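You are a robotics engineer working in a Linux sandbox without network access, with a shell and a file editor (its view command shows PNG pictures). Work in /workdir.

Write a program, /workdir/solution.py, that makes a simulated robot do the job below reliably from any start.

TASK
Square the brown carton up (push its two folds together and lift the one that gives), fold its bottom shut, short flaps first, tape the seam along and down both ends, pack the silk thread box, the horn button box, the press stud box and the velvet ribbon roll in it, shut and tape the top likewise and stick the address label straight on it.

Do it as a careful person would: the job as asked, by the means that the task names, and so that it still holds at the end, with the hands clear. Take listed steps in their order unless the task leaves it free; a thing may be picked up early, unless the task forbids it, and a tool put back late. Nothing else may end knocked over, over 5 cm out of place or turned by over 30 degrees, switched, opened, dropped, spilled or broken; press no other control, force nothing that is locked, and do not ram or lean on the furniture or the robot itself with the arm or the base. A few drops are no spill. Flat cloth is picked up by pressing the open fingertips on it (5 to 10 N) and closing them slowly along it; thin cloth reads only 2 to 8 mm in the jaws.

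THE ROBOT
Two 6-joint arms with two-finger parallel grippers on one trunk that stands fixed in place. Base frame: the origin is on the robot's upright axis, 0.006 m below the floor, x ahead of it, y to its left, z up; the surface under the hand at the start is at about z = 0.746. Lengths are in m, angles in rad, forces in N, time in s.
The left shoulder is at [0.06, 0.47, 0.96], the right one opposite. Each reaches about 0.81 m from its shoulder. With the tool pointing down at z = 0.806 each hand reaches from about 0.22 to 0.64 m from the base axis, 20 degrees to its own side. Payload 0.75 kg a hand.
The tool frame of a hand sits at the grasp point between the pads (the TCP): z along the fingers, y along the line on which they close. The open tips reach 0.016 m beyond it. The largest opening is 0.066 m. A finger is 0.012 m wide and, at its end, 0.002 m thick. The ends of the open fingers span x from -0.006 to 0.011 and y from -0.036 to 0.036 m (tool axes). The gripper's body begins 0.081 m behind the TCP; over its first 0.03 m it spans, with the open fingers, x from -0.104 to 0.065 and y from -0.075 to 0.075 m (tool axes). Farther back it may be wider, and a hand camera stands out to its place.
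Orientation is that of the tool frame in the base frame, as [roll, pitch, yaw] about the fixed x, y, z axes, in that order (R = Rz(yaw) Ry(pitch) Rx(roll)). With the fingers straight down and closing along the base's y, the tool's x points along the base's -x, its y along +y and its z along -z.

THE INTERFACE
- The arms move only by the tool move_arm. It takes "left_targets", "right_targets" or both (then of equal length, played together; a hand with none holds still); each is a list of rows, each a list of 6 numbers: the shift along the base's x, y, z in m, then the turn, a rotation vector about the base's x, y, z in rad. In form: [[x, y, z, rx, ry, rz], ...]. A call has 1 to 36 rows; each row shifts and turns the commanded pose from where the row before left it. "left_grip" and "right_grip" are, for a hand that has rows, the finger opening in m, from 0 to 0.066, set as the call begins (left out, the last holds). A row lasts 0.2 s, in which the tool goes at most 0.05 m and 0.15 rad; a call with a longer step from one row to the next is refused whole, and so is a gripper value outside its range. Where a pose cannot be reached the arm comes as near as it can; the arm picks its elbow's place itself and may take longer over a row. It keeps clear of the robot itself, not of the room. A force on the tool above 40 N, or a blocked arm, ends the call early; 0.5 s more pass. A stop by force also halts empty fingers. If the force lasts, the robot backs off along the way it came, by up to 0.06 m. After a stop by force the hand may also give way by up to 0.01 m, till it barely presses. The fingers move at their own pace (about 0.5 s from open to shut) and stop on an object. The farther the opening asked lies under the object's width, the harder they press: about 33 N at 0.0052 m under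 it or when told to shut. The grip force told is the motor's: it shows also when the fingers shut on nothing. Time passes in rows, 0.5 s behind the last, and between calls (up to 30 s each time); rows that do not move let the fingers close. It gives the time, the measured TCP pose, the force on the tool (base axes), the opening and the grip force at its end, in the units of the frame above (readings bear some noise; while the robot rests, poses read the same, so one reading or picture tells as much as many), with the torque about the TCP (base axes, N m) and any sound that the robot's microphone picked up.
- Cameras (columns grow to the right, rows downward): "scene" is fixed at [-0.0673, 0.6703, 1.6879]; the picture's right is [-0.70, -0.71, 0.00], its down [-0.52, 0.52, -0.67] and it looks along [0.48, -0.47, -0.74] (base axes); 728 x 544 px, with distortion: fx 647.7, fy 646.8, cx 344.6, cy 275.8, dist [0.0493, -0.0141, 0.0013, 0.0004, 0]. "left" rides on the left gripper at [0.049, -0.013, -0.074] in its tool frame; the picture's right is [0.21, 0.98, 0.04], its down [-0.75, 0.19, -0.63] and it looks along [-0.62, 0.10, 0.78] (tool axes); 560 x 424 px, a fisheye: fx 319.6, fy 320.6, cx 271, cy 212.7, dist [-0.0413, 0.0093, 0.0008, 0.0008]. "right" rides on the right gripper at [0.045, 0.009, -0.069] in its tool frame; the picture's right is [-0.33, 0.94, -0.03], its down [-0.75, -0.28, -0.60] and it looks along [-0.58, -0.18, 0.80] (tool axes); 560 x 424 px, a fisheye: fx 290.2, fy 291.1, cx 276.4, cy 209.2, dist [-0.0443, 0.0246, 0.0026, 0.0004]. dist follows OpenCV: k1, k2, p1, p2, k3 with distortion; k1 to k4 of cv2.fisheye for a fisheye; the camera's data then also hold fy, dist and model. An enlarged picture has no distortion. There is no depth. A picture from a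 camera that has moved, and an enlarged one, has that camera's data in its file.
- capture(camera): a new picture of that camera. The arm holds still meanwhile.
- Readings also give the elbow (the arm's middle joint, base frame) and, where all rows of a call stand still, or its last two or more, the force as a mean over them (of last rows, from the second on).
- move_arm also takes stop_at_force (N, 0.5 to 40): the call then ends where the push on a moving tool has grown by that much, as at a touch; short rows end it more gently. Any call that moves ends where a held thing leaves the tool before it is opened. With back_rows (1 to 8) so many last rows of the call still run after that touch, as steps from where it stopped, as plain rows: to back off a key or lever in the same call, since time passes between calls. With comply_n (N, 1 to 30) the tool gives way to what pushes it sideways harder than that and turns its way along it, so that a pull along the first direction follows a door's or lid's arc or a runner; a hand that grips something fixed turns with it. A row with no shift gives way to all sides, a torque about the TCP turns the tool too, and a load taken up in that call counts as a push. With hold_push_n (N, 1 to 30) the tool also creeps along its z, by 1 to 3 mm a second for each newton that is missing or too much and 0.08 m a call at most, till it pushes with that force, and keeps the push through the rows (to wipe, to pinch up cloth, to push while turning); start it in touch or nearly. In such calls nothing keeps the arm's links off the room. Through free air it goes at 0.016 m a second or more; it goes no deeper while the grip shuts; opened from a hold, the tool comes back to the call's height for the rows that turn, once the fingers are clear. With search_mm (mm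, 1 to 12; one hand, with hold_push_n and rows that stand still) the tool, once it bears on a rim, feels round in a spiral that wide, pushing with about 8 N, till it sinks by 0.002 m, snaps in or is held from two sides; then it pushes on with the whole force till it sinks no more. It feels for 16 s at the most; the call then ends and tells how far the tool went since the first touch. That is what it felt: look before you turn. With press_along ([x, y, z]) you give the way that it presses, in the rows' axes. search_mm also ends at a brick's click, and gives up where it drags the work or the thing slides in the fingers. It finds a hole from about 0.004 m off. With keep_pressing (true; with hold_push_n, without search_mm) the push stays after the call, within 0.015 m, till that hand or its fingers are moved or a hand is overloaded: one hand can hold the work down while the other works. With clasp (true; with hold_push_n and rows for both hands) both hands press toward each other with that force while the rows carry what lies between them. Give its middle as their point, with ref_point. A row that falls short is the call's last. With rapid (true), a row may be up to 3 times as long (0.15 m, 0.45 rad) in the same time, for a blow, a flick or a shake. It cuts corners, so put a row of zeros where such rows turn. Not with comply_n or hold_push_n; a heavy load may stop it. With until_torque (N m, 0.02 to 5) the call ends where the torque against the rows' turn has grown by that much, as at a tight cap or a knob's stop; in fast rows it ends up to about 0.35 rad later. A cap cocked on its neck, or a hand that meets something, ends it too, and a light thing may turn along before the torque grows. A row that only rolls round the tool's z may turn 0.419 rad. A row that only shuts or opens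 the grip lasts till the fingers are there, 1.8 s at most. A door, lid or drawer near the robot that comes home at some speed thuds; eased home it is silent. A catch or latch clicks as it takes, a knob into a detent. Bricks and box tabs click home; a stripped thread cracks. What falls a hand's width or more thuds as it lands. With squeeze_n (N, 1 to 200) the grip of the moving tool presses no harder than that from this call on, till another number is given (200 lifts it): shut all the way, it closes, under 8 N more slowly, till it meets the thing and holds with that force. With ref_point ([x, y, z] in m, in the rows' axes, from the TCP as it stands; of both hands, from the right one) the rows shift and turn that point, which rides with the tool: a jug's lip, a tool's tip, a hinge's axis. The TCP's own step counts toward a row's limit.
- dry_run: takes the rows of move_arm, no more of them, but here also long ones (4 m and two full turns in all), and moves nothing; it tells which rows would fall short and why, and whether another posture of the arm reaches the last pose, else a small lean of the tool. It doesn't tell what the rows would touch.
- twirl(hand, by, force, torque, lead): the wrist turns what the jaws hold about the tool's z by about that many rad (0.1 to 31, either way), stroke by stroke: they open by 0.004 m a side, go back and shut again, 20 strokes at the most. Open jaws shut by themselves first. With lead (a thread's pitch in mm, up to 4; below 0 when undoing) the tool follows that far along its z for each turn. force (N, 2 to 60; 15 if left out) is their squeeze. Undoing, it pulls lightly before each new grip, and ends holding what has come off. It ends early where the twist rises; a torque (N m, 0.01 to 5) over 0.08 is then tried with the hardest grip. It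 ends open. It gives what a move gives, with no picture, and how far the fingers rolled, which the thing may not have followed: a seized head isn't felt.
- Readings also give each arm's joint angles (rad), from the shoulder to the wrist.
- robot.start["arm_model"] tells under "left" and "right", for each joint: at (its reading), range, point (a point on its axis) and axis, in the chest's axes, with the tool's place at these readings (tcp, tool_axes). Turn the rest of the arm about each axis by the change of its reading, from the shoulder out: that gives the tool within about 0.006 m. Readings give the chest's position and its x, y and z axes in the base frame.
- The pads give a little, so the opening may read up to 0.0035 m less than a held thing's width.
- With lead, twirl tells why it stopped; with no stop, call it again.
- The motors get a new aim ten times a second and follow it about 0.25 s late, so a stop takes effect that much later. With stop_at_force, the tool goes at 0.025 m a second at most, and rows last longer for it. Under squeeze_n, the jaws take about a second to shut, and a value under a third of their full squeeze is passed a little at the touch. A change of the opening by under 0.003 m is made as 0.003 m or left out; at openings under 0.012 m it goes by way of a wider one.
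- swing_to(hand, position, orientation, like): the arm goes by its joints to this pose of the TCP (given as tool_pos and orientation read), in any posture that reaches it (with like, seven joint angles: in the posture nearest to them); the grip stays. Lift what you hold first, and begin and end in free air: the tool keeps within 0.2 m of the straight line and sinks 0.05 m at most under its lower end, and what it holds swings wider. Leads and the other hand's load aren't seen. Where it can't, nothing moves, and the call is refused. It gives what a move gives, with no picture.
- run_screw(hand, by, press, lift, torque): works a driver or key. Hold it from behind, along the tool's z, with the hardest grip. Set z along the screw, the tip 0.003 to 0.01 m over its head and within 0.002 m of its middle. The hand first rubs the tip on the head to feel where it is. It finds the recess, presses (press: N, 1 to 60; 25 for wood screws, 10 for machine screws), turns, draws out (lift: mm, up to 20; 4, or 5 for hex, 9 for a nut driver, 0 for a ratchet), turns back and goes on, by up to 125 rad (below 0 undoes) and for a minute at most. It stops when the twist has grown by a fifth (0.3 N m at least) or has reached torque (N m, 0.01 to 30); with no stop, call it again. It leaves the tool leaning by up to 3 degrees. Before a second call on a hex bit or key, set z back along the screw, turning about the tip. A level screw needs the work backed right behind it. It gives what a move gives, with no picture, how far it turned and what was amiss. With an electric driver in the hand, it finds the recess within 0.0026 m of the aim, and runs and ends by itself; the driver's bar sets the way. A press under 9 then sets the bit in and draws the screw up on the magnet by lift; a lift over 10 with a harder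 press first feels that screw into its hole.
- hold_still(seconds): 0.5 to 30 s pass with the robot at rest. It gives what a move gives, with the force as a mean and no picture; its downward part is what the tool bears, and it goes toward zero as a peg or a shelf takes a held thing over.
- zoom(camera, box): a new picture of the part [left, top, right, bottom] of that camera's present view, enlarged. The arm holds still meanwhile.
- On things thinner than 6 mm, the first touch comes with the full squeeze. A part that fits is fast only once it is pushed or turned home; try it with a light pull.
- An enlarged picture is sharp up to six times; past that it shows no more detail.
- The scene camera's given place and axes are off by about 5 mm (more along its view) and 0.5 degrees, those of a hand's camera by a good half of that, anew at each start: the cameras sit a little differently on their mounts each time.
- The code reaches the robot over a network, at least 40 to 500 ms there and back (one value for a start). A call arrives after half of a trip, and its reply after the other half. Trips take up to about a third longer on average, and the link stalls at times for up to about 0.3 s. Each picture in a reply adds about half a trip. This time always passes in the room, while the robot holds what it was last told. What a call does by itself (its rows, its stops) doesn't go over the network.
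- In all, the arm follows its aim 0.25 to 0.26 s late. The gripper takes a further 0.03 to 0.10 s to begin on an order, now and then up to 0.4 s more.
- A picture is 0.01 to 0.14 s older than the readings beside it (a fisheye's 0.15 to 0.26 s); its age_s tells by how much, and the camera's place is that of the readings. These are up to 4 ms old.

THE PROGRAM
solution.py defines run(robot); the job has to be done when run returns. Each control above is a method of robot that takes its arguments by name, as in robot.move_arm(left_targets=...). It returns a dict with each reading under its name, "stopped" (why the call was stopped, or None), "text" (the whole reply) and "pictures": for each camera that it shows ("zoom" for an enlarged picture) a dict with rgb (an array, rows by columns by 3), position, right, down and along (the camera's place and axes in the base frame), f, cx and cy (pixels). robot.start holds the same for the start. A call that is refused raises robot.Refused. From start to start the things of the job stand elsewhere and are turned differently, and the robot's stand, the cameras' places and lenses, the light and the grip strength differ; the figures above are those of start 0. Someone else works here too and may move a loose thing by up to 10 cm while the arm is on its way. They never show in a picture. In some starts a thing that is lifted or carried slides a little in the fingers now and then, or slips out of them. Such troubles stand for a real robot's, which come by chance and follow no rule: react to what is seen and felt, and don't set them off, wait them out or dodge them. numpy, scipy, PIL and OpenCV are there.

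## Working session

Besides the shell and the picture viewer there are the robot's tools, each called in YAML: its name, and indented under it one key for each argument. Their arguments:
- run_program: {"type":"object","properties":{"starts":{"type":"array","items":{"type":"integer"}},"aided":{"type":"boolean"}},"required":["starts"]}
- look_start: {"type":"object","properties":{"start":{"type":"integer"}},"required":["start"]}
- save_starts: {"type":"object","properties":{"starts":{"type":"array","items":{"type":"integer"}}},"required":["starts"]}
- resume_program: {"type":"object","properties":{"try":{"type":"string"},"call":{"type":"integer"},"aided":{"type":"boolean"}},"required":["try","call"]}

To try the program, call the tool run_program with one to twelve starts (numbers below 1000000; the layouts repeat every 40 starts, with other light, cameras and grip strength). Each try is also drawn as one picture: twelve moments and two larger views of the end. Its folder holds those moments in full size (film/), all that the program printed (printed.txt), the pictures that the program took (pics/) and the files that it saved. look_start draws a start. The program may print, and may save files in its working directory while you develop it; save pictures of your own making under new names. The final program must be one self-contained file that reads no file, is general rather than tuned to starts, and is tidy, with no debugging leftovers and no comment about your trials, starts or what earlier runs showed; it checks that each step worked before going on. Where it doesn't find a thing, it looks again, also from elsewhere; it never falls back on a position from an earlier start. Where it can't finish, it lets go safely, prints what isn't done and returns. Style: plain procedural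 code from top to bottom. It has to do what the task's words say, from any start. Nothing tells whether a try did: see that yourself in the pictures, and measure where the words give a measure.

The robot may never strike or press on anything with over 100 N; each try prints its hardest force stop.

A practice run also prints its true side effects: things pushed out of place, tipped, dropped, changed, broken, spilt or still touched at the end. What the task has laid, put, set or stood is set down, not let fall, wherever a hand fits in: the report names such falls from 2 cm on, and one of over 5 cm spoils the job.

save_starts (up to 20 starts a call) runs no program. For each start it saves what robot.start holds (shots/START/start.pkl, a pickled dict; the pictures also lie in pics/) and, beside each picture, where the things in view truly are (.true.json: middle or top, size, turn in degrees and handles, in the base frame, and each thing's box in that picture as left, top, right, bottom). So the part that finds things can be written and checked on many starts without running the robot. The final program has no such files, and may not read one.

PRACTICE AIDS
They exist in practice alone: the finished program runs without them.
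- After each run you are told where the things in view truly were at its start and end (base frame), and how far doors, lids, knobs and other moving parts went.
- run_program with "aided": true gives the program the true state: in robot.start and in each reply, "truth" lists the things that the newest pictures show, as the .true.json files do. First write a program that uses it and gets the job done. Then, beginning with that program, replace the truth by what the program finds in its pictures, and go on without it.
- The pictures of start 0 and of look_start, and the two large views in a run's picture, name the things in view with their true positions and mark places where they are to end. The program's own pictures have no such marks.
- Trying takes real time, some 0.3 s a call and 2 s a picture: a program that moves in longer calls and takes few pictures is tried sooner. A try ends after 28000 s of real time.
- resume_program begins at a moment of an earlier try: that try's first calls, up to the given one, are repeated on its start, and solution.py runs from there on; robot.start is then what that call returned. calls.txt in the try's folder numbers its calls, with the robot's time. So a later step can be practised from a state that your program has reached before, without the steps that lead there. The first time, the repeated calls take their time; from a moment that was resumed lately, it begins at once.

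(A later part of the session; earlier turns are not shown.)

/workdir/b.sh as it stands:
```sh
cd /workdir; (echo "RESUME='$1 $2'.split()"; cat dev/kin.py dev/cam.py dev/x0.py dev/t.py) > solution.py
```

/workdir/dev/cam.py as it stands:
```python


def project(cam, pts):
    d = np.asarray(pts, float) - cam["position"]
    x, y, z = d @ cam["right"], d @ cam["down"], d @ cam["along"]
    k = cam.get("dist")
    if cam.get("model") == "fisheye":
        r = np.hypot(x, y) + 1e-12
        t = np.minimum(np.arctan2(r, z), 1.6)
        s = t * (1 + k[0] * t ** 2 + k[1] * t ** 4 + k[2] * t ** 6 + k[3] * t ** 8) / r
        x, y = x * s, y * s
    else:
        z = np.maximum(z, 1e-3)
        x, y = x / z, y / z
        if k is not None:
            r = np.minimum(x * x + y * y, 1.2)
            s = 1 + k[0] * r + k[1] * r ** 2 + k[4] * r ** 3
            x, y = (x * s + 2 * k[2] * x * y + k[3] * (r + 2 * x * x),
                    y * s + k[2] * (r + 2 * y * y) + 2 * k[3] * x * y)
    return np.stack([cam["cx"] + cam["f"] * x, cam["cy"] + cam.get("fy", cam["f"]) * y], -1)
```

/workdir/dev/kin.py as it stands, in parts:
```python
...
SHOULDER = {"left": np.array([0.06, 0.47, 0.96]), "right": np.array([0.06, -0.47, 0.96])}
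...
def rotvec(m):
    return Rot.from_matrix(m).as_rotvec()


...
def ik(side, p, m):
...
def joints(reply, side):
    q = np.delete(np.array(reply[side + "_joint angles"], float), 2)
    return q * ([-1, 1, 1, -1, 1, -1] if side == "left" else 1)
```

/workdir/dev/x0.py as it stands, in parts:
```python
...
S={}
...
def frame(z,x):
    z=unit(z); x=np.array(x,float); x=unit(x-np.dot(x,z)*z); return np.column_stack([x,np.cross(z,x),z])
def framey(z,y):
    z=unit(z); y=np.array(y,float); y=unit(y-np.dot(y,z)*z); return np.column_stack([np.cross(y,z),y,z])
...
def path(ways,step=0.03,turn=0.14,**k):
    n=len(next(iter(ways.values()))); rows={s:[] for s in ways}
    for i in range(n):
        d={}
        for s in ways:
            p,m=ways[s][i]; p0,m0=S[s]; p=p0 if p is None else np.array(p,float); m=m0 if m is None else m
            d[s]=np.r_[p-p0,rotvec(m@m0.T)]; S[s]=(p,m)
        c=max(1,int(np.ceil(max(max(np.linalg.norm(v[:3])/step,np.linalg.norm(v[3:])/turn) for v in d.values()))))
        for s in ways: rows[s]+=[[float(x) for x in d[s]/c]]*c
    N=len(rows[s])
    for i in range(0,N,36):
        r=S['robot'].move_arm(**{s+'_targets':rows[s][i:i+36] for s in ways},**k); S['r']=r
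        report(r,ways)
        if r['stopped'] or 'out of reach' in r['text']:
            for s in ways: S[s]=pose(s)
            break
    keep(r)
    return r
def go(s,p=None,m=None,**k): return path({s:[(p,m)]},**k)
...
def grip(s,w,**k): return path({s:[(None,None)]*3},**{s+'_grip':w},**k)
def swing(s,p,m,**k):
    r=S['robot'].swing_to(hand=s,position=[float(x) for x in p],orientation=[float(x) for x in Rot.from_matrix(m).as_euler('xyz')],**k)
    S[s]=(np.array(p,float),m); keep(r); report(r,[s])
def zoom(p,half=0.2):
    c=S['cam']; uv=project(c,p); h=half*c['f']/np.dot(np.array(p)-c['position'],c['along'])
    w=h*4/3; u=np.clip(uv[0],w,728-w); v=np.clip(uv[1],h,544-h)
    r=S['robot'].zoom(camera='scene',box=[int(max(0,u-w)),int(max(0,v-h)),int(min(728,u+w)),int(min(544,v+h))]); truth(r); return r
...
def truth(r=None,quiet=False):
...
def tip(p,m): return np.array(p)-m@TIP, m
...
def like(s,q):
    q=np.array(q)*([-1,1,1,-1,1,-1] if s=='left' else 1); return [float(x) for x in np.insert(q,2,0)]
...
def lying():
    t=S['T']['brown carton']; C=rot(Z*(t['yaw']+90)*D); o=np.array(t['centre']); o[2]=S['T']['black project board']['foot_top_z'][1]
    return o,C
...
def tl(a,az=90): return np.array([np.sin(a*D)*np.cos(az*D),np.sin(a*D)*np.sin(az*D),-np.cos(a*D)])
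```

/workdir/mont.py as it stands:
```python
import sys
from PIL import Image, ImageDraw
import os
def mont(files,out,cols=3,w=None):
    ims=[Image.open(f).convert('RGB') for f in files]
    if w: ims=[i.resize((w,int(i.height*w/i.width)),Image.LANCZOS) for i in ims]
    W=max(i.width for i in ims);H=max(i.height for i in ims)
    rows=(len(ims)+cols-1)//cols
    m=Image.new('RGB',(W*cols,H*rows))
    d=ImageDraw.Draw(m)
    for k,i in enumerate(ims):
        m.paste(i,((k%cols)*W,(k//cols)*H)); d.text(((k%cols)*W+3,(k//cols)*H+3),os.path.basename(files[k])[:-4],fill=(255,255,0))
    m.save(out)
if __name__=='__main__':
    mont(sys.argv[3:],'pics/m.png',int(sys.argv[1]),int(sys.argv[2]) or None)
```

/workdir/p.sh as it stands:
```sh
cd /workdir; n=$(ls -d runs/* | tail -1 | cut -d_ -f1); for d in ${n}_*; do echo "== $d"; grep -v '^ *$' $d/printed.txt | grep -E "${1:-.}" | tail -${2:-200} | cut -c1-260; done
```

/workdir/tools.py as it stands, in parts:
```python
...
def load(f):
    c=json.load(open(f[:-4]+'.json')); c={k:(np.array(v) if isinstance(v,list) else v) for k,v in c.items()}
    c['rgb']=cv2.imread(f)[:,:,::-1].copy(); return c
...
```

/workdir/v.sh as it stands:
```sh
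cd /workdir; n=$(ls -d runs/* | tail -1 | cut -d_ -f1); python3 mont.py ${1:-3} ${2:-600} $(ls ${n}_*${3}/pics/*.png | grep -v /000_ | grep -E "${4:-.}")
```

View /workdir/pics/m.png

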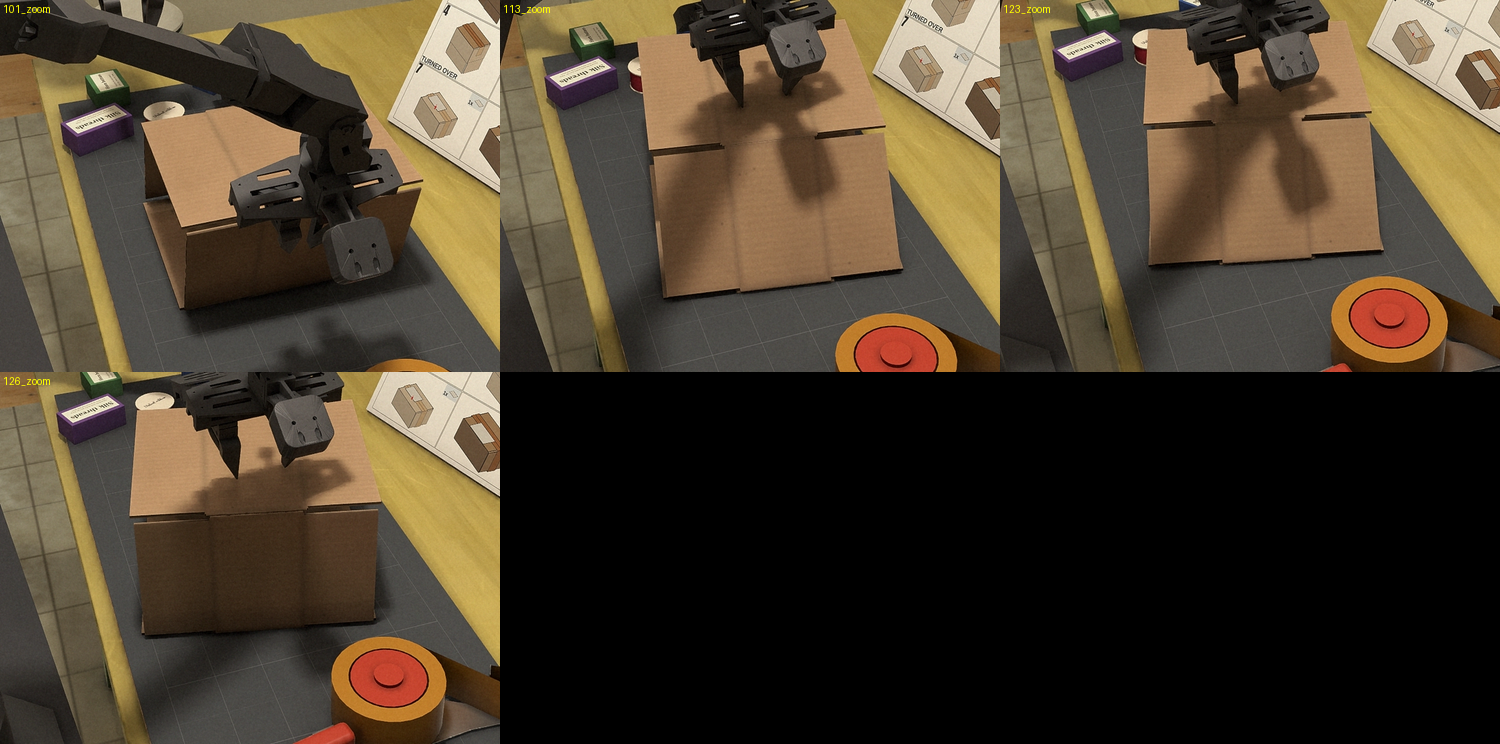

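```bash
cd /workdir && cat >> dev/x0.py <<'E'
def sw(s,p,m):
    qs=ik(s,p,m); assert qs,('no ik',s,p)
    q=max(qs,key=lambda q:q[4]); swing(s,p,m,like=like(s,q))
def ang(n): return S['T'][f'brown carton {n} flap']['now']
E
cat > dev/t.py <<'E'
def main(robot):
    go('left',S['left'][0]+[-0.04,0.03,0.16]); go('right',S['right'][0]+[-0.03,-0.03,0.04])
    o,C=lying()
    m=framey(tl(55,-57),C@[1,0.6,0]); m=frame(tl(55,-57),-Z); a=o+C@[0,0.085,0.157]
    sw('left',*tip(a+Z*0.04,m)); go('left',*tip(a-Z*0.012,m),left_grip=0); truth()
    m=C@frame(tl(10,0),-X)
    def arc(b,r=0.055): return tip(o+C@[-0.052-r*np.cos(b*D)-0.008*np.sin(b*D),-0.04,0.155-min(r*np.sin(b*D),0.05)+0.003*np.cos(b*D)],m)
    sw('right',*arc(-30)); grip('right',0)
    for top in (30,60,90,90,115,135):
        path({'right':[arc(b) for b in np.linspace(-10,top,6)]}); truth(); 
        if top in(90,135): zoom(o+Z*0.08,0.2)
        path({'right':[arc(b) for b in np.linspace(top,-30,5)]}); truth()
    r=robot.hold_still(seconds=10); truth(r); zoom(o+Z*0.08,0.2)
E
sh b.sh 016_start7 100
```

```text
(no output)
```

resume_program:
  try: "016_start7"
  call: 100
  aided: true

```text
start 7: the program ran to its end; ended at 188 s after 23 calls; force stops 3, the hardest at 46 N; side effects: none; picture: runs/017_start7/film.png
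truly, at the start (base frame, m): brown carton middle [0.463, -0.104, 0.755], turned -96.0 degrees; silk thread box middle [0.341, 0.15, 0.769], turned -164.0 degrees; brown carton inside top [0.418, -0.099, 0.831], turned -96.0 degrees; horn button box middle [0.383, 0.252, 0.768], turned 92.0 degrees; press stud box middle [0.545, 0.231, 0.766], turned -151.0 degrees; velvet ribbon roll middle [0.431, 0.134, 0.768], turned 23.0 degrees; address label middle [0.559, 0.113, 0.828], turned -96.0 degrees; brown carton left bottom flap middle [0.381, -0.066, 0.761], turned to 0.0 degrees (shut 90.0, open 0.0); brown carton front bottom flap middle [0.374, -0.095, 0.755], turned to 0.0 degrees (shut 90.0, open 0.0); brown carton left wall middle [0.465, -0.074, 0.761], turned to 2.0 degrees (shut 90.0, open 0.0); brown carton back bottom flap middle [0.36, -0.244, 0.764], turned to 0.0 degrees (shut 90.0, open 0.0); black project board middle [0.45, -0.178, 0.747], turned -96.0 degrees; brown carton right bottom flap middle [0.361, -0.275, 0.757], turned to -0.0 degrees (shut 90.0, open 0.0); brown carton back wall middle [0.448, -0.253, 0.764], turned to 178.0 degrees (shut 90.0, open 0.0); brown carton right wall middle [0.445, -0.283, 0.757], turned to 2.0 degrees (shut 90.0, open 0.0); brown carton left top flap middle [0.55, -0.082, 0.761], turned to 0.0 degrees (shut 90.0, open 0.0)
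truly, at the end (base frame, m): brown carton middle [0.53, -0.244, 0.755], turned -96.0 degrees; silk thread box middle [0.342, 0.15, 0.769], turned -164.0 degrees; horn button box middle [0.383, 0.252, 0.768], turned 92.0 degrees; velvet ribbon roll middle [0.431, 0.134, 0.768], turned 23.0 degrees; address label middle [0.558, 0.116, 0.828], turned -98.0 degrees; brown carton left bottom flap middle [0.456, -0.141, 0.831], turned to 0.0 degrees (shut 90.0, open 0.0); brown carton left wall middle [0.54, -0.15, 0.831], turned to 80.2 degrees (shut 90.0, open 0.0); brown carton back bottom flap middle [0.442, -0.259, 0.889], turned to 26.4 degrees (shut 90.0, open 0.0); brown carton back wall middle [0.527, -0.269, 0.906], turned to 99.8 degrees (shut 90.0, open 0.0); black project board middle [0.451, -0.178, 0.747], turned -96.0 degrees; brown carton front bottom flap middle [0.441, -0.234, 0.756], turned to 1.2 degrees (shut 90.0, open 0.0); brown carton left top flap middle [0.624, -0.159, 0.831], turned to 0.0 degrees (shut 90.0, open 0.0); brown carton right bottom flap middle [0.432, -0.354, 0.83], turned to -1.9 degrees (shut 90.0, open 0.0); brown carton back top flap middle [0.615, -0.279, 0.906], turned to 0.0 degrees (shut 90.0, open 0.0); brown carton right wall middle [0.516, -0.362, 0.83], turned to 80.2 degrees (shut 90.0, open 0.0); brown carton front top flap middle [0.618, -0.253, 0.755], turned to 0.3 degrees (shut 90.0, open 0.0)
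truly, parts that move: brown carton left bottom flap turns from 90 (shut) to 0 (open) degrees: 0 at the start, 0 to 0 on the way, 0 at the end; brown carton front bottom flap turns from 90 (shut) to 0 (open) degrees: 0 at the start, 0 to 1.3 on the way, 1.2 at the end; brown carton left wall turns from 90 (shut) to 0 (open) degrees: 2 at the start, 2 to 135 on the way, 80.2 at the end; brown carton back bottom flap turns from 90 (shut) to 0 (open) degrees: 0 at the start, 0 to 54.5 on the way, 26.4 at the end; brown carton right bottom flap turns from 90 (shut) to 0 (open) degrees: -0 at the start, -7 to -0 on the way, -1.9 at the end; brown carton back wall turns from 90 (shut) to 0 (open) degrees: 178 at the start, 45 to 178 on the way, 99.8 at the end; brown carton right wall turns from 90 (shut) to 0 (open) degrees: 2 at the start, 2 to 135 on the way, 80.2 at the end; brown carton left top flap turns from 90 (shut) to 0 (open) degrees: 0 at the start, 0 to 0 on the way, 0 at the end
```

```bash
cd /workdir && sh p.sh | cut -c1-160; sh v.sh 4 450
```

```text
== runs/017_start7
   T 
L 101 [0.474 0.038 0.917] e [ 45.  38. -18.] [2.9 0.7 7.8] F [8.0, -7.6, -1.3] g 0.0204 
R 102 [ 0.395 -0.308  1.013] e [ 5.  4. -2.] [ 0.4  0.1 -0.2] F [6.5, 2.6, 0.7] g 0.0519 
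L 103 [ 0.456 -0.133  0.952] e [ 0.  3. -9.] [0.7 0.8 0.3] F [-1.6, 2.3, 2.1] g 0.0204 
L 104 [ 0.457 -0.138  0.926] e [ 2. -2. 17.] [-1.3 -0.7 -0.1] F [1.7, -2.8, 10.7] g 0.0 
   T carton[0.434, -0.226, 0.755] y-109.0 t0 BW=88.4 LW=91.6 RW=91.6 
R 105 [ 0.33  -0.234  0.954] e [ 0. -1. -1.] [ 0.2  0.4 -0.9] F [1.0, 1.2, 3.5] g 0.0519 
R 106 [ 0.329 -0.233  0.952] e [-0. -1. -2.] [-0.1  0.4  0.1] F [-1.7, -2.6, 0.6] g 0.0 
R 107 [ 0.324 -0.228  0.905] e [1. 2. 6.] [ 0.7 -0.7  0. ] F [1.7, 2.5, 11.1] g 0.0 
   T carton[0.434, -0.226, 0.755] y-109.0 t0 BBF=23.2 BW=86.8 LW=93.2 RW=93.2 
R 108 [ 0.326 -0.235  0.939] e [ -4.  -2. -16.] [-1.6  1.5  0.1] F [-0.3, 0.2, -5.2] g 0.0 
   T carton[0.434, -0.226, 0.755] y-109.0 t0 BBF=8.5 BW=89.7 LW=90.3 RW=90.3 
R 109 [ 0.337 -0.232  0.882] e [-2.  4.  4.] [ 0.5 -0.4  0.2] F [-1.5, 2.5, 9.5] g 0.0 
   T carton[0.434, -0.226, 0.755] y-109.0 t0 BBF=54.5 BW=87.9 LW=92.1 RW=92.1 
R 110 [ 0.326 -0.234  0.938] e [ -4.  -2. -16.] [-1.6  1.5  0.1] F [-0.1, 0.8, -4.6] g 0.0 
   T carton[0.434, -0.226, 0.755] y-109.0 t0 BBF=25.7 BW=100.0 LW=80.0 RBF=-1.9 RW=80.0 
R 111 [ 0.358 -0.246  0.872] e [-6. -1. -3.] [-0.5  0.5  0. ] F [-6.2, -3.8, 3.7] g 0.0 
   T carton[0.47, -0.233, 0.755] y-103.0 t1 BBF=47.6 BW=100.3 LW=79.7 RBF=-7.0 RW=79.7 
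   T carton[0.471, -0.234, 0.755] y-102.0 t1 BBF=47.1 BW=100.3 LW=79.7 RBF=-6.8 RW=79.7 
R 113 [ 0.325 -0.234  0.939] e [ -4.  -1. -16.] [-1.6  1.4  0.1] F [0.1, 0.6, -4.4] g 0.0 
   T carton[0.471, -0.234, 0.755] y-103.0 t0 BBF=26.2 BW=100.2 LW=79.8 RBF=-2.1 RW=79.8 
R 114 [ 0.358 -0.247  0.871] e [-6. -3. -4.] [-0.6  0.7 -0. ] F [-5.2, -3.7, 2.3] g 0.0 
   T carton[0.49, -0.237, 0.755] y-100.0 t0 BBF=28.8 BW=100.1 LW=79.9 RBF=-2.5 RW=79.9 
   T carton[0.49, -0.237, 0.755] y-100.0 t0 BBF=28.8 BW=100.1 LW=79.9 RBF=-2.5 RW=79.9 
R 116 [ 0.325 -0.234  0.938] e [ -5.  -1. -16.] [-1.7  1.4  0.1] F [-0.1, 0.9, -3.3] g 0.0 
   T carton[0.49, -0.237, 0.755] y-100.0 t0 BBF=26.3 BW=100.1 LW=79.9 RBF=-2.1 RW=79.9 
R 117 [ 0.379 -0.254  0.869] e [-7. -2. -4.] [-0.6  0.6  0.1] F [-5.8, -4.1, 0.5] g 0.0 
   T carton[0.512, -0.241, 0.755] y-98.0 t0 BBF=27.3 BW=99.9 LW=80.1 RBF=-2.1 RW=80.1 
R 118 [ 0.327 -0.234  0.938] e [ -3.  -2. -16.] [-1.6  1.5  0.1] F [0.1, 1.1, -4.8] g 0.0 
   T carton[0.513, -0.241, 0.755] y-98.0 t0 BBF=26.4 BW=99.9 LW=80.1 RBF=-2.0 RW=80.1 
R 119 [ 0.398 -0.259  0.878] e [-4. -1. -5.] [-0.4  0.5  0.1] F [-5.8, -4.4, -0.3] g 0.0 
   T carton[0.529, -0.244, 0.755] y-96.0 t0 BBF=26.5 BW=99.8 LW=80.2 RBF=-1.9 RW=80.2 
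   T carton[0.53, -0.244, 0.755] y-96.0 t0 BBF=26.4 BW=99.8 LW=80.2 RBF=-1.9 RW=80.2 
R 121 [ 0.326 -0.234  0.938] e [ -3.  -1. -16.] [-1.6  1.5  0.1] F [0.6, 1.1, -4.6] g 0.0 
   T carton[0.53, -0.244, 0.755] y-96.0 t0 BBF=26.4 BW=99.8 LW=80.2 RBF=-1.9 RW=80.2 
   T carton[0.53, -0.244, 0.755] y-96.0 t0 BBF=26.4 BW=99.8 LW=80.2 RBF=-1.9 RW=80.2 
   T carton[0.53, -0.244, 0.755] y-96.0 t0 BBF=26.4 BW=99.8 LW=80.2 RBF=-1.9 RW=80.2 
END 123
```

View /workdir/pics/m.png

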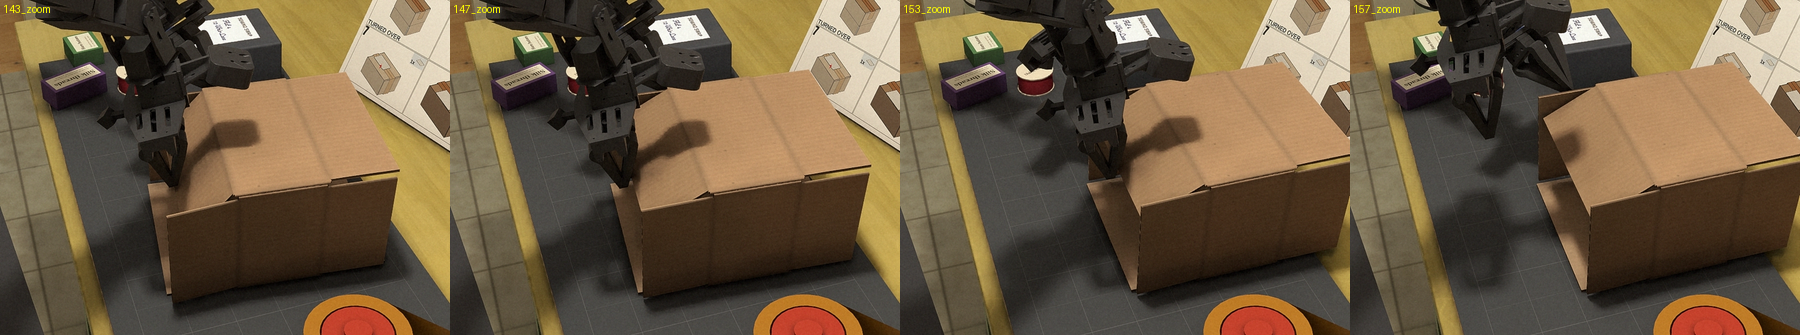

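```bash
cd /workdir && cat > dev/t.py <<'E'
def main(robot):
    o,C=lying()
    m=frame(tl(55,-57),-Z); a=o+C@[0,0.075,0.157]
    go('left',*tip(a+Z*0.03,m),left_grip=0.04); go('left',*tip(a-Z*0.02,m)); truth()
    m=C@frame(tl(15,0),Y)
    def arc(b,r=0.055): return tip(o+C@[-0.052-r*np.cos(b*D)-0.006*np.sin(b*D),-0.07,0.155-min(r*np.sin(b*D),0.05)+0.003*np.cos(b*D)],m)
    sw('right',*arc(-30)); grip('right',0)
    for top,t in ((60,0),(60,15),(90,0),(90,0),(90,15)):
        path({'right':[arc(b) for b in np.linspace(-10,top,6)]}); truth(); 
        if t: r=robot.hold_still(seconds=t); truth(r)
        path({'right':[arc(b) for b in np.linspace(top,-10,4)]}); truth()
    m=C@frame(tl(55,0),Y)
    for top,t in ((105,0),(125,0)):
        path({'right':[arc(b) for b in np.linspace(10,top,8)]}); truth(); zoom(o+Z*0.08,0.2)
        path({'right':[arc(b) for b in np.linspace(top,10,5)]}); truth()
    r=robot.hold_still(seconds=10); truth(r); zoom(o+Z*0.08,0.2)
E
sh b.sh 017_start7 103
```

```text
(no output)
```

resume_program:
  try: "017_start7"
  call: 103
  aided: true

```text
start 7: the program ran to its end; ended at 220 s after 24 calls; force stops 0; side effects: none; picture: runs/018_start7/film.png
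truly, at the start (base frame, m): brown carton middle [0.463, -0.104, 0.755], turned -96.0 degrees; silk thread box middle [0.341, 0.15, 0.769], turned -164.0 degrees; brown carton inside top [0.418, -0.099, 0.831], turned -96.0 degrees; horn button box middle [0.383, 0.252, 0.768], turned 92.0 degrees; press stud box middle [0.545, 0.231, 0.766], turned -151.0 degrees; velvet ribbon roll middle [0.431, 0.134, 0.768], turned 23.0 degrees; address label middle [0.559, 0.113, 0.828], turned -96.0 degrees; brown carton left bottom flap middle [0.381, -0.066, 0.761], turned to 0.0 degrees (shut 90.0, open 0.0); brown carton front bottom flap middle [0.374, -0.095, 0.755], turned to 0.0 degrees (shut 90.0, open 0.0); brown carton left wall middle [0.465, -0.074, 0.761], turned to 2.0 degrees (shut 90.0, open 0.0); brown carton back bottom flap middle [0.36, -0.244, 0.764], turned to 0.0 degrees (shut 90.0, open 0.0); black project board middle [0.45, -0.178, 0.747], turned -96.0 degrees; brown carton right bottom flap middle [0.361, -0.275, 0.757], turned to -0.0 degrees (shut 90.0, open 0.0); brown carton back wall middle [0.448, -0.253, 0.764], turned to 178.0 degrees (shut 90.0, open 0.0); brown carton right wall middle [0.445, -0.283, 0.757], turned to 2.0 degrees (shut 90.0, open 0.0); brown carton left top flap middle [0.55, -0.082, 0.761], turned to 0.0 degrees (shut 90.0, open 0.0)
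truly, at the end (base frame, m): brown carton middle [0.482, -0.22, 0.755], turned -95.0 degrees; silk thread box middle [0.342, 0.15, 0.769], turned -164.0 degrees; brown carton inside top [0.437, -0.216, 0.831], turned -95.0 degrees; horn button box middle [0.383, 0.251, 0.768], turned 92.0 degrees; press stud box middle [0.545, 0.231, 0.766], turned -151.0 degrees; velvet ribbon roll middle [0.431, 0.134, 0.768], turned 23.0 degrees; address label middle [0.558, 0.116, 0.828], turned -98.0 degrees; brown carton back wall middle [0.481, -0.225, 0.908], turned to 92.1 degrees (shut 90.0, open 0.0); brown carton back bottom flap middle [0.398, -0.217, 0.889], turned to 30.7 degrees (shut 90.0, open 0.0); brown carton left wall middle [0.491, -0.116, 0.832], turned to 87.9 degrees (shut 90.0, open 0.0); brown carton left bottom flap middle [0.407, -0.108, 0.832], turned to -0.5 degrees (shut 90.0, open 0.0); brown carton right bottom flap middle [0.387, -0.321, 0.831], turned to -0.0 degrees (shut 90.0, open 0.0); brown carton back top flap middle [0.57, -0.233, 0.908], turned to 0.0 degrees (shut 90.0, open 0.0); brown carton front bottom flap middle [0.393, -0.212, 0.756], turned to 1.3 degrees (shut 90.0, open 0.0); brown carton right wall middle [0.472, -0.329, 0.832], turned to 87.9 degrees (shut 90.0, open 0.0); black project board middle [0.451, -0.178, 0.747], turned -96.0 degrees
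truly, parts that move: brown carton left bottom flap turns from 90 (shut) to 0 (open) degrees: 0 at the start, -0.5 to 0 on the way, -0.5 at the end; brown carton front bottom flap turns from 90 (shut) to 0 (open) degrees: 0 at the start, 0 to 1.3 on the way, 1.3 at the end; brown carton left wall turns from 90 (shut) to 0 (open) degrees: 2 at the start, 2 to 93.3 on the way, 87.9 at the end; brown carton back bottom flap turns from 90 (shut) to 0 (open) degrees: 0 at the start, 0 to 54.5 on the way, 30.7 at the end; brown carton right bottom flap turns from 90 (shut) to 0 (open) degrees: -0 at the start, -0 to -0 on the way, -0 at the end; brown carton back wall turns from 90 (shut) to 0 (open) degrees: 178 at the start, 86.7 to 178 on the way, 92.1 at the end; brown carton right wall turns from 90 (shut) to 0 (open) degrees: 2 at the start, 2 to 93.3 on the way, 87.9 at the end; brown carton left top flap turns from 90 (shut) to 0 (open) degrees: 0 at the start, 0 to 0 on the way, 0 at the end
```

```bash
cd /workdir && sh p.sh | cut -c1-160; sh v.sh 4 450
```

```text
== runs/018_start7
   T 
L 104 [ 0.453 -0.143  0.991] e [ 1.  2. 40.] [ 1.   0.7 -0.2] F [-8.8, 13.6, -1.7] g 0.0402 
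L 105 [ 0.453 -0.144  0.947] e [ 1.  1. 46.] [ 0.9  0.6 -0.2] F [2.3, -1.0, 3.6] g 0.0402 
   T carton[0.434, -0.226, 0.755] y-109.0 t0 BW=88.3 LW=91.7 RW=91.7 
R 106 [ 0.315 -0.262  0.944] e [ 0. -1. -9.] [-1.2  1.3 -0.2] F [4.6, 6.4, 0.6] g 0.0519 
R 107 [ 0.315 -0.262  0.944] e [ -0.  -1. -10.] [-1.2  1.3 -0.2] F [3.8, 3.4, -1.5] g 0.0 
R 108 [ 0.325 -0.262  0.881] e [-1.  3.  4.] [ 0.5 -0.1  0.1] F [-1.7, 3.3, 10.0] g 0.0 
   T carton[0.434, -0.226, 0.755] y-109.0 t0 BBF=53.9 BW=86.7 LW=93.3 RW=93.3 
R 109 [ 0.305 -0.262  0.923] e [ -2.  -3. -13.] [-1.5  1.4 -0.1] F [-0.3, 0.2, -4.2] g 0.0 
   T carton[0.434, -0.226, 0.755] y-109.0 t0 BBF=25.5 BW=89.4 LW=90.6 RW=90.6 
R 110 [ 0.324 -0.264  0.879] e [-2.  2.  2.] [ 0.2  0.1 -0. ] F [-3.9, 0.0, 8.2] g 0.0 
   T carton[0.434, -0.226, 0.755] y-109.0 t0 BBF=54.2 BW=89.2 LW=90.8 RW=90.8 
   T carton[0.435, -0.226, 0.755] y-109.0 t0 BBF=54.5 BW=89.3 LW=90.7 RW=90.7 
R 112 [ 0.305 -0.262  0.922] e [ -3.  -3. -14.] [-1.5  1.4 -0.1] F [1.0, 0.0, -4.6] g 0.0 
   T carton[0.435, -0.226, 0.755] y-109.0 t0 BBF=30.5 BW=91.0 LW=89.0 RW=89.0 
R 113 [ 0.346 -0.276  0.87 ] e [-6. -2. -3.] [-0.6  0.7  0.1] F [-4.4, -3.6, 2.7] g 0.0 
   T carton[0.475, -0.221, 0.755] y-96.0 t0 BBF=37.1 BW=92.0 LW=88.0 RW=88.0 
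R 114 [ 0.305 -0.263  0.923] e [ -2.  -4. -13.] [-1.5  1.4 -0.1] F [0.4, -0.3, -4.5] g 0.0 
   T carton[0.477, -0.22, 0.755] y-96.0 t0 BBF=30.6 BW=92.0 LW=88.0 RW=88.0 
R 115 [ 0.346 -0.277  0.871] e [-6. -3. -3.] [-0.7  0.7  0.1] F [-5.5, -4.7, 1.1] g 0.0 
   T carton[0.48, -0.22, 0.755] y-95.0 t0 BBF=30.8 BW=92.0 LW=88.0 RW=88.0 
R 116 [ 0.305 -0.263  0.923] e [ -2.  -4. -13.] [-1.5  1.5 -0.2] F [1.0, -0.7, -5.0] g 0.0 
   T carton[0.481, -0.22, 0.755] y-95.0 t0 BBF=30.7 BW=92.0 LW=88.0 RW=88.0 
R 117 [ 0.346 -0.277  0.869] e [-6. -3. -4.] [-0.6  0.7 -0. ] F [-4.2, -4.1, 1.4] g 0.0 
   T carton[0.481, -0.22, 0.755] y-95.0 t0 BBF=30.7 BW=92.0 LW=88.0 RW=88.0 
   T carton[0.482, -0.22, 0.755] y-95.0 t0 BBF=30.7 BW=92.1 LW=87.9 RW=87.9 
R 119 [ 0.306 -0.262  0.923] e [ -1.  -4. -13.] [-1.5  1.5 -0.2] F [1.0, -0.5, -5.1] g 0.0 
   T carton[0.482, -0.22, 0.755] y-95.0 t0 BBF=30.7 BW=92.1 LW=87.9 RW=87.9 
R 120 [ 0.306 -0.26   0.923] e [-50.  15.  56.] [ 9.6 32.3 -0.4] F [4.6, 5.4, 0.0] g 0.0  right hand out of reach, approached as far as the arm can: row 2 (row 
   T carton[0.482, -0.22, 0.755] y-95.0 t0 BBF=30.7 BW=92.1 LW=87.9 RW=87.9 
   T carton[0.482, -0.22, 0.755] y-95.0 t0 BBF=30.7 BW=92.1 LW=87.9 RW=87.9 
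R 122 [ 0.306 -0.26   0.923] e [10. -5. 12.] [ 9.5 32.3 -0.2] F [2.1, 3.9, -1.4] g 0.0  right hand out of reach, approached as far as the arm can: row 1 (row 1:
   T carton[0.482, -0.22, 0.755] y-95.0 t0 BBF=30.7 BW=92.1 LW=87.9 RW=87.9 
R 123 [ 0.308 -0.261  0.924] e [-66.  21.  53.] [ 9.  31.9 -0. ] F [3.5, 5.3, -0.4] g 0.0  right hand out of reach, approached as far as the arm can: row 1 (row
   T carton[0.482, -0.22, 0.755] y-95.0 t0 BBF=30.7 BW=92.1 LW=87.9 RW=87.9 
   T carton[0.482, -0.22, 0.755] y-95.0 t0 BBF=30.7 BW=92.1 LW=87.9 RW=87.9 
R 125 [ 0.31  -0.261  0.924] e [13. -6. 14.] [ 9.  31.4  0.5] F [3.3, 5.5, 0.1] g 0.0  right hand out of reach, approached as far as the arm can: row 1 (row 1: 
   T carton[0.482, -0.22, 0.755] y-95.0 t0 BBF=30.7 BW=92.1 LW=87.9 RW=87.9 
   T carton[0.482, -0.22, 0.755] y-95.0 t0 BBF=30.7 BW=92.1 LW=87.9 RW=87.9 
   T carton[0.482, -0.22, 0.755] y-95.0 t0 BBF=30.7 BW=92.1 LW=87.9 RW=87.9 
END 127
```

```bash
cd /workdir && grep -h "out of reach" runs/01[5-8]*/printed.txt | sed 's/.*hand out of reach//' | cut -c1-420 | sort | uniq -c | sort -rn | head -12
python3 - <<'E'
s=open('/workdir/dev/x0.py').read()
s=s.replace("rows={s:[] for s in ways}\n","rows={s:[] for s in ways}; cur={s:S[s] for s in ways}\n").replace("p0,m0=S[s]; p=","p0,m0=cur[s]; p=").replace("rotvec(m@m0.T)]; S[s]=(p,m)","rotvec(m@m0.T)]; cur[s]=(p,m)").replace("**k); S['r']=r\n        report","**k); S['r']=r; S.update(cur)\n        report")
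open('/workdir/dev/x0.py','w').write(s)
E
cat > dev/t.py <<'E'
def main(robot):
    o,C=lying()
    m=frame(tl(55,-57),-Z); a=o+C@[0,0.075,0.157]
    sw('left',*tip(a+Z*0.03,m)); go('left',*tip(a-Z*0.015,m),left_grip=0.04); truth()
    m=C@frame(tl(15,0),Y)
    def arc(b,r=0.055): return tip(o+C@[-0.052-r*np.cos(b*D)-0.006*np.sin(b*D),-0.05,0.155-min(r*np.sin(b*D),0.05)+0.003*np.cos(b*D)],m)
    sw('right',*arc(-30)); grip('right',0)
    for top,t in ((100,0),(100,5),(100,15),(100,30),(100,60),(100,90)):
        path({'right':[arc(b) for b in np.linspace(10,top,6)]}); truth(); 
        while t>0: r=robot.hold_still(seconds=min(t,30)); t-=30
        path({'right':[arc(b) for b in np.linspace(top,10,4)]}); truth()
    r=robot.hold_still(seconds=30); truth(r); zoom(o+Z*0.08,0.2)
E
sh b.sh 017_start7 103
```

```text
      2 , approached as far as the arm can: row 1 (row 1: the arm can't take that pose from this posture; short by 0.007 m and 0.122 rad)
      2 , approached as far as the arm can: row 1 (row 1: the arm can't take that pose from this posture; short by 0.006 m and 0.122 rad)
      2 , approached as far as the arm can: row 1 (row 1: joint 2 at its end (1 is at the shoulder); short by 0.023 m and 0.07 rad)
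      1 , approached as far as the arm can: row 9 (row 9: the arm can't take that pose from this posture; short by 0.006 m and 0.105 rad)
      1 , approached as far as the arm can: row 6 (row 6: joint 2 at its end (1 is at the shoulder); short by 0.01 m and 0.017 rad)
      1 , approached as far as the arm can: row 2 (row 2: joint 6 at its end (1 is at the shoulder); short by 0.006 m and 0.14 rad)
      1 , approached as far as the arm can: row 14 (row 14: joint 2 at its end (1 is at the shoulder); short by 0.014 m and 0.0 rad)
      1 , approached as far as the arm can: row 1 (row 1: joint 6 at its end (1 is at the shoulder); short by 0.015 m and 0.105 rad)
      1 , approached as far as the arm can: row 1 (row 1: joint 6 at its end (1 is at the shoulder); short by 0.014 m and 0.122 rad)
      1 , approached as far as the arm can: row 1 (row 1: joint 6 at its end (1 is at the shoulder); short by 0.004 m and 0.122 rad)
      1 , approached as far as the arm can: row 1 (row 1: joint 2 at its end (1 is at the shoulder); short by 0.024 m and 0.052 rad)
      1 , approached as far as the arm can: row 1 (row 1: joint 2 at its end (1 is at the shoulder); short by 0.023 m and 0.052 rad)
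```

resume_program:
  try: "017_start7"
  call: 103
  aided: true

```text
start 7: the program ran to its end; ended at 412 s after 26 calls; force stops 0; side effects: swap carton back is still touched; picture: runs/019_start7/film.png
truly, at the start (base frame, m): brown carton middle [0.463, -0.104, 0.755], turned -96.0 degrees; silk thread box middle [0.341, 0.15, 0.769], turned -164.0 degrees; brown carton inside top [0.418, -0.099, 0.831], turned -96.0 degrees; horn button box middle [0.383, 0.252, 0.768], turned 92.0 degrees; press stud box middle [0.545, 0.231, 0.766], turned -151.0 degrees; velvet ribbon roll middle [0.431, 0.134, 0.768], turned 23.0 degrees; address label middle [0.559, 0.113, 0.828], turned -96.0 degrees; brown carton left bottom flap middle [0.381, -0.066, 0.761], turned to 0.0 degrees (shut 90.0, open 0.0); brown carton front bottom flap middle [0.374, -0.095, 0.755], turned to 0.0 degrees (shut 90.0, open 0.0); brown carton left wall middle [0.465, -0.074, 0.761], turned to 2.0 degrees (shut 90.0, open 0.0); brown carton back bottom flap middle [0.36, -0.244, 0.764], turned to 0.0 degrees (shut 90.0, open 0.0); black project board middle [0.45, -0.178, 0.747], turned -96.0 degrees; brown carton right bottom flap middle [0.361, -0.275, 0.757], turned to -0.0 degrees (shut 90.0, open 0.0); brown carton back wall middle [0.448, -0.253, 0.764], turned to 178.0 degrees (shut 90.0, open 0.0); brown carton right wall middle [0.445, -0.283, 0.757], turned to 2.0 degrees (shut 90.0, open 0.0); brown carton left top flap middle [0.55, -0.082, 0.761], turned to 0.0 degrees (shut 90.0, open 0.0)
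truly, at the end (base frame, m): brown carton middle [0.493, -0.228, 0.755], turned -87.0 degrees; silk thread box middle [0.342, 0.15, 0.769], turned -164.0 degrees; brown carton inside top [0.449, -0.231, 0.832], turned -87.0 degrees; horn button box middle [0.383, 0.251, 0.768], turned 92.0 degrees; press stud box middle [0.545, 0.231, 0.766], turned -151.0 degrees; velvet ribbon roll middle [0.431, 0.134, 0.768], turned 23.0 degrees; address label middle [0.558, 0.116, 0.828], turned -98.0 degrees; brown carton back wall middle [0.49, -0.149, 0.886], turned to 58.3 degrees (shut 90.0, open 0.0); brown carton back bottom flap middle [0.403, -0.154, 0.874], turned to 20.3 degrees (shut 90.0, open 0.0); brown carton left wall middle [0.486, -0.082, 0.82], turned to 121.7 degrees (shut 90.0, open 0.0); brown carton left bottom flap middle [0.401, -0.082, 0.818], turned to -8.5 degrees (shut 90.0, open 0.0); brown carton back top flap middle [0.578, -0.145, 0.886], turned to 0.0 degrees (shut 90.0, open 0.0); brown carton right bottom flap middle [0.412, -0.299, 0.822], turned to 0.5 degrees (shut 90.0, open 0.0); black project board middle [0.451, -0.178, 0.747], turned -96.0 degrees; brown carton front bottom flap middle [0.404, -0.233, 0.756], turned to 0.3 degrees (shut 90.0, open 0.0); brown carton right wall middle [0.497, -0.295, 0.822], turned to 121.7 degrees (shut 90.0, open 0.0)
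truly, parts that move: brown carton left bottom flap turns from 90 (shut) to 0 (open) degrees: 0 at the start, -11.5 to 0 on the way, -8.5 at the end; brown carton front bottom flap turns from 90 (shut) to 0 (open) degrees: 0 at the start, 0 to 0.4 on the way, 0.3 at the end; brown carton left wall turns from 90 (shut) to 0 (open) degrees: 2 at the start, 2 to 121.7 on the way, 121.7 at the end; brown carton back bottom flap turns from 90 (shut) to 0 (open) degrees: 0 at the start, 0 to 60.5 on the way, 20.3 at the end; brown carton right bottom flap turns from 90 (shut) to 0 (open) degrees: -0 at the start, -0 to 0.9 on the way, 0.5 at the end; brown carton back wall turns from 90 (shut) to 0 (open) degrees: 178 at the start, 58.3 to 178 on the way, 58.3 at the end; brown carton right wall turns from 90 (shut) to 0 (open) degrees: 2 at the start, 2 to 121.7 on the way, 121.7 at the end; brown carton left top flap turns from 90 (shut) to 0 (open) degrees: 0 at the start, 0 to 0 on the way, 0 at the end
```

```bash
cd /workdir; sh p.sh | cut -c1-160; sh v.sh 4 450
```

```text
== runs/019_start7
   T 
L 104 [ 0.452 -0.141  0.938] e [ -0.   4. -13.] [ 1.5  0.9 -0. ] F [-7.4, 11.5, 0.6] g 0.0204 
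L 105 [ 0.455 -0.147  0.926] e [ 3. -2. 20.] [-1.3 -1.2 -0.2] F [3.6, -3.1, 13.0] g 0.0402 
   T carton[0.434, -0.226, 0.755] y-109.0 t0 BW=88.4 LW=91.6 RW=91.6 
R 106 [ 0.322 -0.244  0.943] e [ -0.  -1. -10.] [-1.1  1.6 -0.3] F [5.7, 5.8, -0.3] g 0.0519 
R 107 [ 0.322 -0.243  0.943] e [ -0.  -1. -10.] [-1.2  1.3 -0.2] F [5.4, 5.0, -0.2] g 0.0 
R 108 [ 0.361 -0.257  0.872] e [-7.  1. -1.] [-0.2  0.5  0.3] F [-8.4, -1.3, 6.0] g 0.0 
   T carton[0.455, -0.227, 0.755] y-98.0 t0 BBF=60.5 BW=84.7 LBF=-4.1 LW=95.3 RW=95.3 
R 109 [ 0.309 -0.244  0.903] e [ -2.  -5. -14.] [-1.6  1.4 -0.2] F [0.2, 0.4, -4.9] g 0.0 
   T carton[0.457, -0.229, 0.755] y-97.0 t0 BBF=27.7 BW=63.4 LBF=-10.4 LW=116.6 RW=116.6 
R 110 [ 0.362 -0.26   0.87 ] e [-6. -2. -3.] [-0.7  0.7 -0.1] F [-6.5, -3.6, 1.2] g 0.0 
   T carton[0.491, -0.229, 0.756] y-87.0 t1 BBF=27.4 BW=60.5 LBF=-11.5 LW=119.5 RW=119.5 
R 112 [ 0.309 -0.244  0.903] e [ -2.  -5. -14.] [-1.6  1.4 -0.3] F [0.4, -1.2, -4.2] g 0.0 
   T carton[0.491, -0.229, 0.755] y-87.0 t1 BBF=26.5 BW=60.4 LBF=-11.0 LW=119.6 RW=119.6 
R 113 [ 0.362 -0.26   0.869] e [-6. -2. -4.] [-0.7  0.7 -0.1] F [-4.1, -3.2, 1.8] g 0.0 
   T carton[0.491, -0.229, 0.755] y-87.0 t1 BBF=26.2 BW=60.4 LBF=-10.9 LW=119.6 RW=119.6 
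R 115 [ 0.309 -0.243  0.902] e [ -3.  -4. -15.] [-1.6  1.4 -0.1] F [0.0, -0.6, -4.9] g 0.0 
   T carton[0.491, -0.228, 0.755] y-87.0 t1 BBF=24.6 BW=60.1 LBF=-10.2 LW=119.9 RW=119.9 
R 116 [ 0.361 -0.261  0.87 ] e [-6. -3. -3.] [-0.7  0.7 -0.1] F [-5.5, -3.4, 1.5] g 0.0 
   T carton[0.491, -0.228, 0.755] y-87.0 t1 BBF=24.4 BW=60.0 LBF=-10.1 LW=120.0 RW=120.0 
R 118 [ 0.309 -0.244  0.903] e [ -3.  -5. -13.] [-1.6  1.4 -0.2] F [1.0, 0.9, -4.4] g 0.0 
   T carton[0.492, -0.228, 0.755] y-87.0 t1 BBF=22.7 BW=59.7 LBF=-9.3 LW=120.3 RW=120.3 
R 119 [ 0.361 -0.261  0.869] e [-7. -3. -4.] [-0.7  0.7 -0.1] F [-5.3, -3.4, 0.5] g 0.0 
   T carton[0.492, -0.228, 0.755] y-87.0 t1 BBF=22.6 BW=59.5 LBF=-9.3 LW=120.5 RW=120.5 
R 122 [ 0.309 -0.244  0.902] e [ -3.  -5. -15.] [-1.6  1.4 -0.1] F [1.3, -0.2, -3.8] g 0.0 
   T carton[0.492, -0.228, 0.755] y-87.0 t1 BBF=21.6 BW=58.9 LBF=-9.0 LW=121.1 RW=121.1 
R 123 [ 0.362 -0.261  0.869] e [-6. -3. -4.] [-0.7  0.7 -0.1] F [-5.2, -3.2, 1.0] g 0.0 
   T carton[0.492, -0.228, 0.755] y-87.0 t1 BBF=21.5 BW=58.9 LBF=-9.0 LW=121.1 RW=121.1 
R 127 [ 0.309 -0.244  0.902] e [ -3.  -5. -15.] [-1.6  1.4 -0.1] F [0.9, -0.3, -5.1] g 0.0 
   T carton[0.493, -0.228, 0.755] y-87.0 t1 BBF=21.0 BW=58.4 LBF=-8.8 LW=121.6 RW=121.6 
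   T carton[0.493, -0.228, 0.755] y-87.0 t0 BBF=20.3 BW=58.3 LBF=-8.5 LW=121.7 RW=121.7 
   T carton[0.493, -0.228, 0.755] y-87.0 t0 BBF=20.3 BW=58.3 LBF=-8.5 LW=121.7 RW=121.7 
END 129
```

```bash
cd /workdir && nproc && free -g | head -2; grep -h "stopped in" runs/016*/printed.txt | head -1 | cut -c80-700; cat > /tmp/a.py <<'E'
exec(open('tools.py').read())
rows=[]
for f in sorted(glob.glob('runs/01[2-9]*/state.pkl')):
    if '018' in f: continue
    h=open(f,'rb'); L=[]
    try:
        while True: L.append(pickle.load(h))
    except EOFError: pass
    bad={'left':'017' in f or '019' in f,'right':'017' in f or '019' in f}
    for (n0,a),(n,b) in zip(L,L[1:]):
        r=b['r']
        for s in SHOULDER:
            if r['stopped'] or s+' hand out of reach' in r['text']: bad[s]=True
            if ('017' in f and n==105) or ('019' in f and n==106): bad[s]=False
            if bad[s] or np.allclose(a[s][0],b[s][0]): continue
            q=joints(r,s); qs=ik(s,*b[s])
            if not qs: continue
            qc=min(qs,key=lambda x:np.abs(x-q).sum())
            rows.append((f[5:16],n,s,q,q-qc,q-joints(a['r'],s),r[s+'_grasp_force']))
for r in rows:
    if r[6]<5: print(r[0],r[1],r[2][0],np.degrees(r[3]).round(),(r[4]*1000).round(),(r[5]*1000).round())
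E
python3 /tmp/a.py | head -70
```

```text
2
               total        used        free      shared  buff/cache   available
Mem:               3           0           3           0           0           3
7] g 0.0504 stopped in row 3 (right hand): the force on the tool passed its limit at 42 N (the readings are from after the stop); the commanded pose is now the measured one
012_start7/ 66 l [ -46.   46.   71.  -19.   53. -120.] [ -35.  377. -180.    1. -163.   11.] [ -37. -159.  185.   13.    5.  -30.]
012_start7/ 67 r [ 23.  12. 103.  23.  56. 108.] [ 44.  26. -27. -42.  -3.  72.] [0. 0. 0. 0. 0. 0.]
012_start7/ 68 r [ 21.  12. 104.  23.  57. 106.] [ 48.  27. -26. -40.  -5.  74.] [-26. -10.  19.   7.   2. -31.]
012_start7/ 69 r [ 20.  11. 105.  23.  57. 104.] [ 48.  22. -29. -40.  -0.  74.] [-30. -13.  16.   5.   7. -34.]
012_start7/ 70 r [ 18.  11. 106.  24.  57. 102.] [ 47.  20. -28. -39.   2.  76.] [-32.  -7.  19.   7.   2. -35.]
012_start7/ 71 r [ 16.  10. 108.  24.  57. 100.] [ 49.  14. -26. -40.   4.  78.] [-29.  -8.  21.   5.   0. -36.]
012_start7/ 72 r [ 14.  10. 109.  25.  57.  98.] [ 48.  10. -27. -39.   9.  78.] [-32.  -4.  17.   7.   0. -39.]
012_start7/ 73 r [ 13.  10. 110.  25.  57.  96.] [ 49.   5. -22. -39.  14.  80.] [-31.  -1.  23.   7.  -2. -40.]
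012_start7/ 74 r [ 11.  10. 111.  25.  57.  93.] [ 49.  -2. -23. -37.  16.  81.] [-33.   0.  16.   9.  -7. -42.]
013_start10 2 r [-11.   8. 111.   1.  63. -21.] [  -5. -179.  -78.   17.  267.  -14.] [0. 0. 0. 0. 0. 0.]
013_start10 3 r [-11.  16. 115.   1.  48. -21.] [-19. -54.   6.  37.  44. -47.] [  -5.  152.   81.    0. -245.   -8.]
013_start10 4 r [-11.  18. 115.   1.  47. -21.] [-21. -19.  14.  39.  27. -49.] [  4.  31.   3.  -8. -19.  10.]
013_start10 6 r [-11.  18. 115.   0.  47. -20.] [  -3. -146.  -19.    5.  168.   -7.] [0. 0. 0. 0. 0. 0.]
013_start10 7 r [-11.  25. 117.   2.  39. -22.] [-20. -51.  14.  68.  39. -78.] [  -7.  121.   25.   28. -147.  -31.]
013_start10 8 r [-11.  26. 117.   0.  37. -20.] [-19. -28.  23.  34.   6. -44.] [  5.  24.   2. -33. -26.  35.]
013_start2/ 2 r [ -8.  -1. 117.   1.  64. -18.] [  -8. -183. -118.   23.  306.  -24.] [0. 0. 0. 0. 0. 0.]
013_start2/ 3 r [ -8.   8. 124.   2.  48. -19.] [-28. -57. -12.  59.  63. -77.] [  -5.  155.  112.    5. -274.  -14.]
013_start2/ 5 r [ -7.  10. 124.   0.  46. -17.] [  -4. -161.  -33.    3.  195.   -8.] [0. 0. 0. 0. 0. 0.]
013_start2/ 6 r [ -8.  17. 126.   1.  36. -19.] [-22. -73.   7.  52.  53. -72.] [  -7.  125.   35.   21. -166.  -27.]
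013_start2/ 7 r [ -8.  19. 126.   1.  35. -18.] [-27. -32.  13.  55.  21. -78.] [  3.  39.   2. -10. -30.  13.]
013_start7/ 2 r [ -9.  -1. 119.   1.  62. -13.] [  -3. -193. -103.   19.  303.  -12.] [0. 0. 0. 0. 0. 0.]
013_start7/ 3 r [ -9.   8. 125.   2.  47. -14.] [-23. -60.  -6.  62.  60. -68.] [  -8.  164.   99.   11. -272.  -21.]
013_start7/ 5 r [ -9.  10. 125.   0.  45. -13.] [  -6. -168.  -28.    5.  193.   -9.] [0. 0. 0. 0. 0. 0.]
013_start7/ 6 r [ -9.  17. 127.   2.  35. -15.] [-21. -71.   9.  71.  52. -84.] [  -4.  134.   32.   30. -166.  -33.]
013_start7/ 7 r [ -9.  19. 127.   1.  34. -14.] [-27. -32.  16.  58.  22. -73.] [  2.  37.   2. -23. -28.  25.]
016_start7/ 80 l [ -44.   26.   81.  -17.   63. -122.] [-211.  266. -106.   45. -186. -170.] [0. 0. 2. 2. 0. 0.]
016_start7/ 81 r [  9.   5. 106.  23.  67.  96.] [-187. -156.  186.  235.   -5. -252.] [ 0. -1. -2. -1.  2.  2.]
016_start7/ 82 r [ 20.  13.  96.   9.  68. 112.] [-19. -78. -33. -27. 113.  12.] [ 194.  139. -176. -255.   11.  271.]
016_start7/ 83 r [ 21.  16.  97.   8.  62. 113.] [-45. -45.  52. -24.  -7. -35.] [ 28.  61.  21.  -4. -93.  14.]
016_start7/ 84 r [ 24.  17.  94.   8.  63. 116.] [-74. -91.  99. -19. -12. -63.] [ 47.  16. -53.  -5.  19.  57.]
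016_start7/ 85 r [ 28.  21.  88.   7.  65. 120.] [ -77. -115.   96.  -32.   14.  -61.] [  64.   58. -101.  -21.   33.   74.]
016_start7/ 86 r [ 31.  24.  82.   6.  66. 124.] [ -73. -144.   82.  -40.   37.  -49.] [  58.   64. -105.  -14.   13.   68.]
016_start7/ 87 r [ 34.  30.  78.   6.  66. 127.] [ -50. -124.   73.  -39.   52.  -33.] [ 59. 103. -75.  -2.  -6.  50.]
017_start7/ 105 r [ 46.   1. 110. -10.  65.  70.] [-7.  2. -0.  7.  2.  6.] [ 440.   18.  185. -337. -192. -772.]
019_start7/ 106 r [ 48.  -1. 115. -15.  63. 164.] [-8. 31. -2. 10.  3. -8.] [ 483.   -7.  265. -433. -235.  878.]
```

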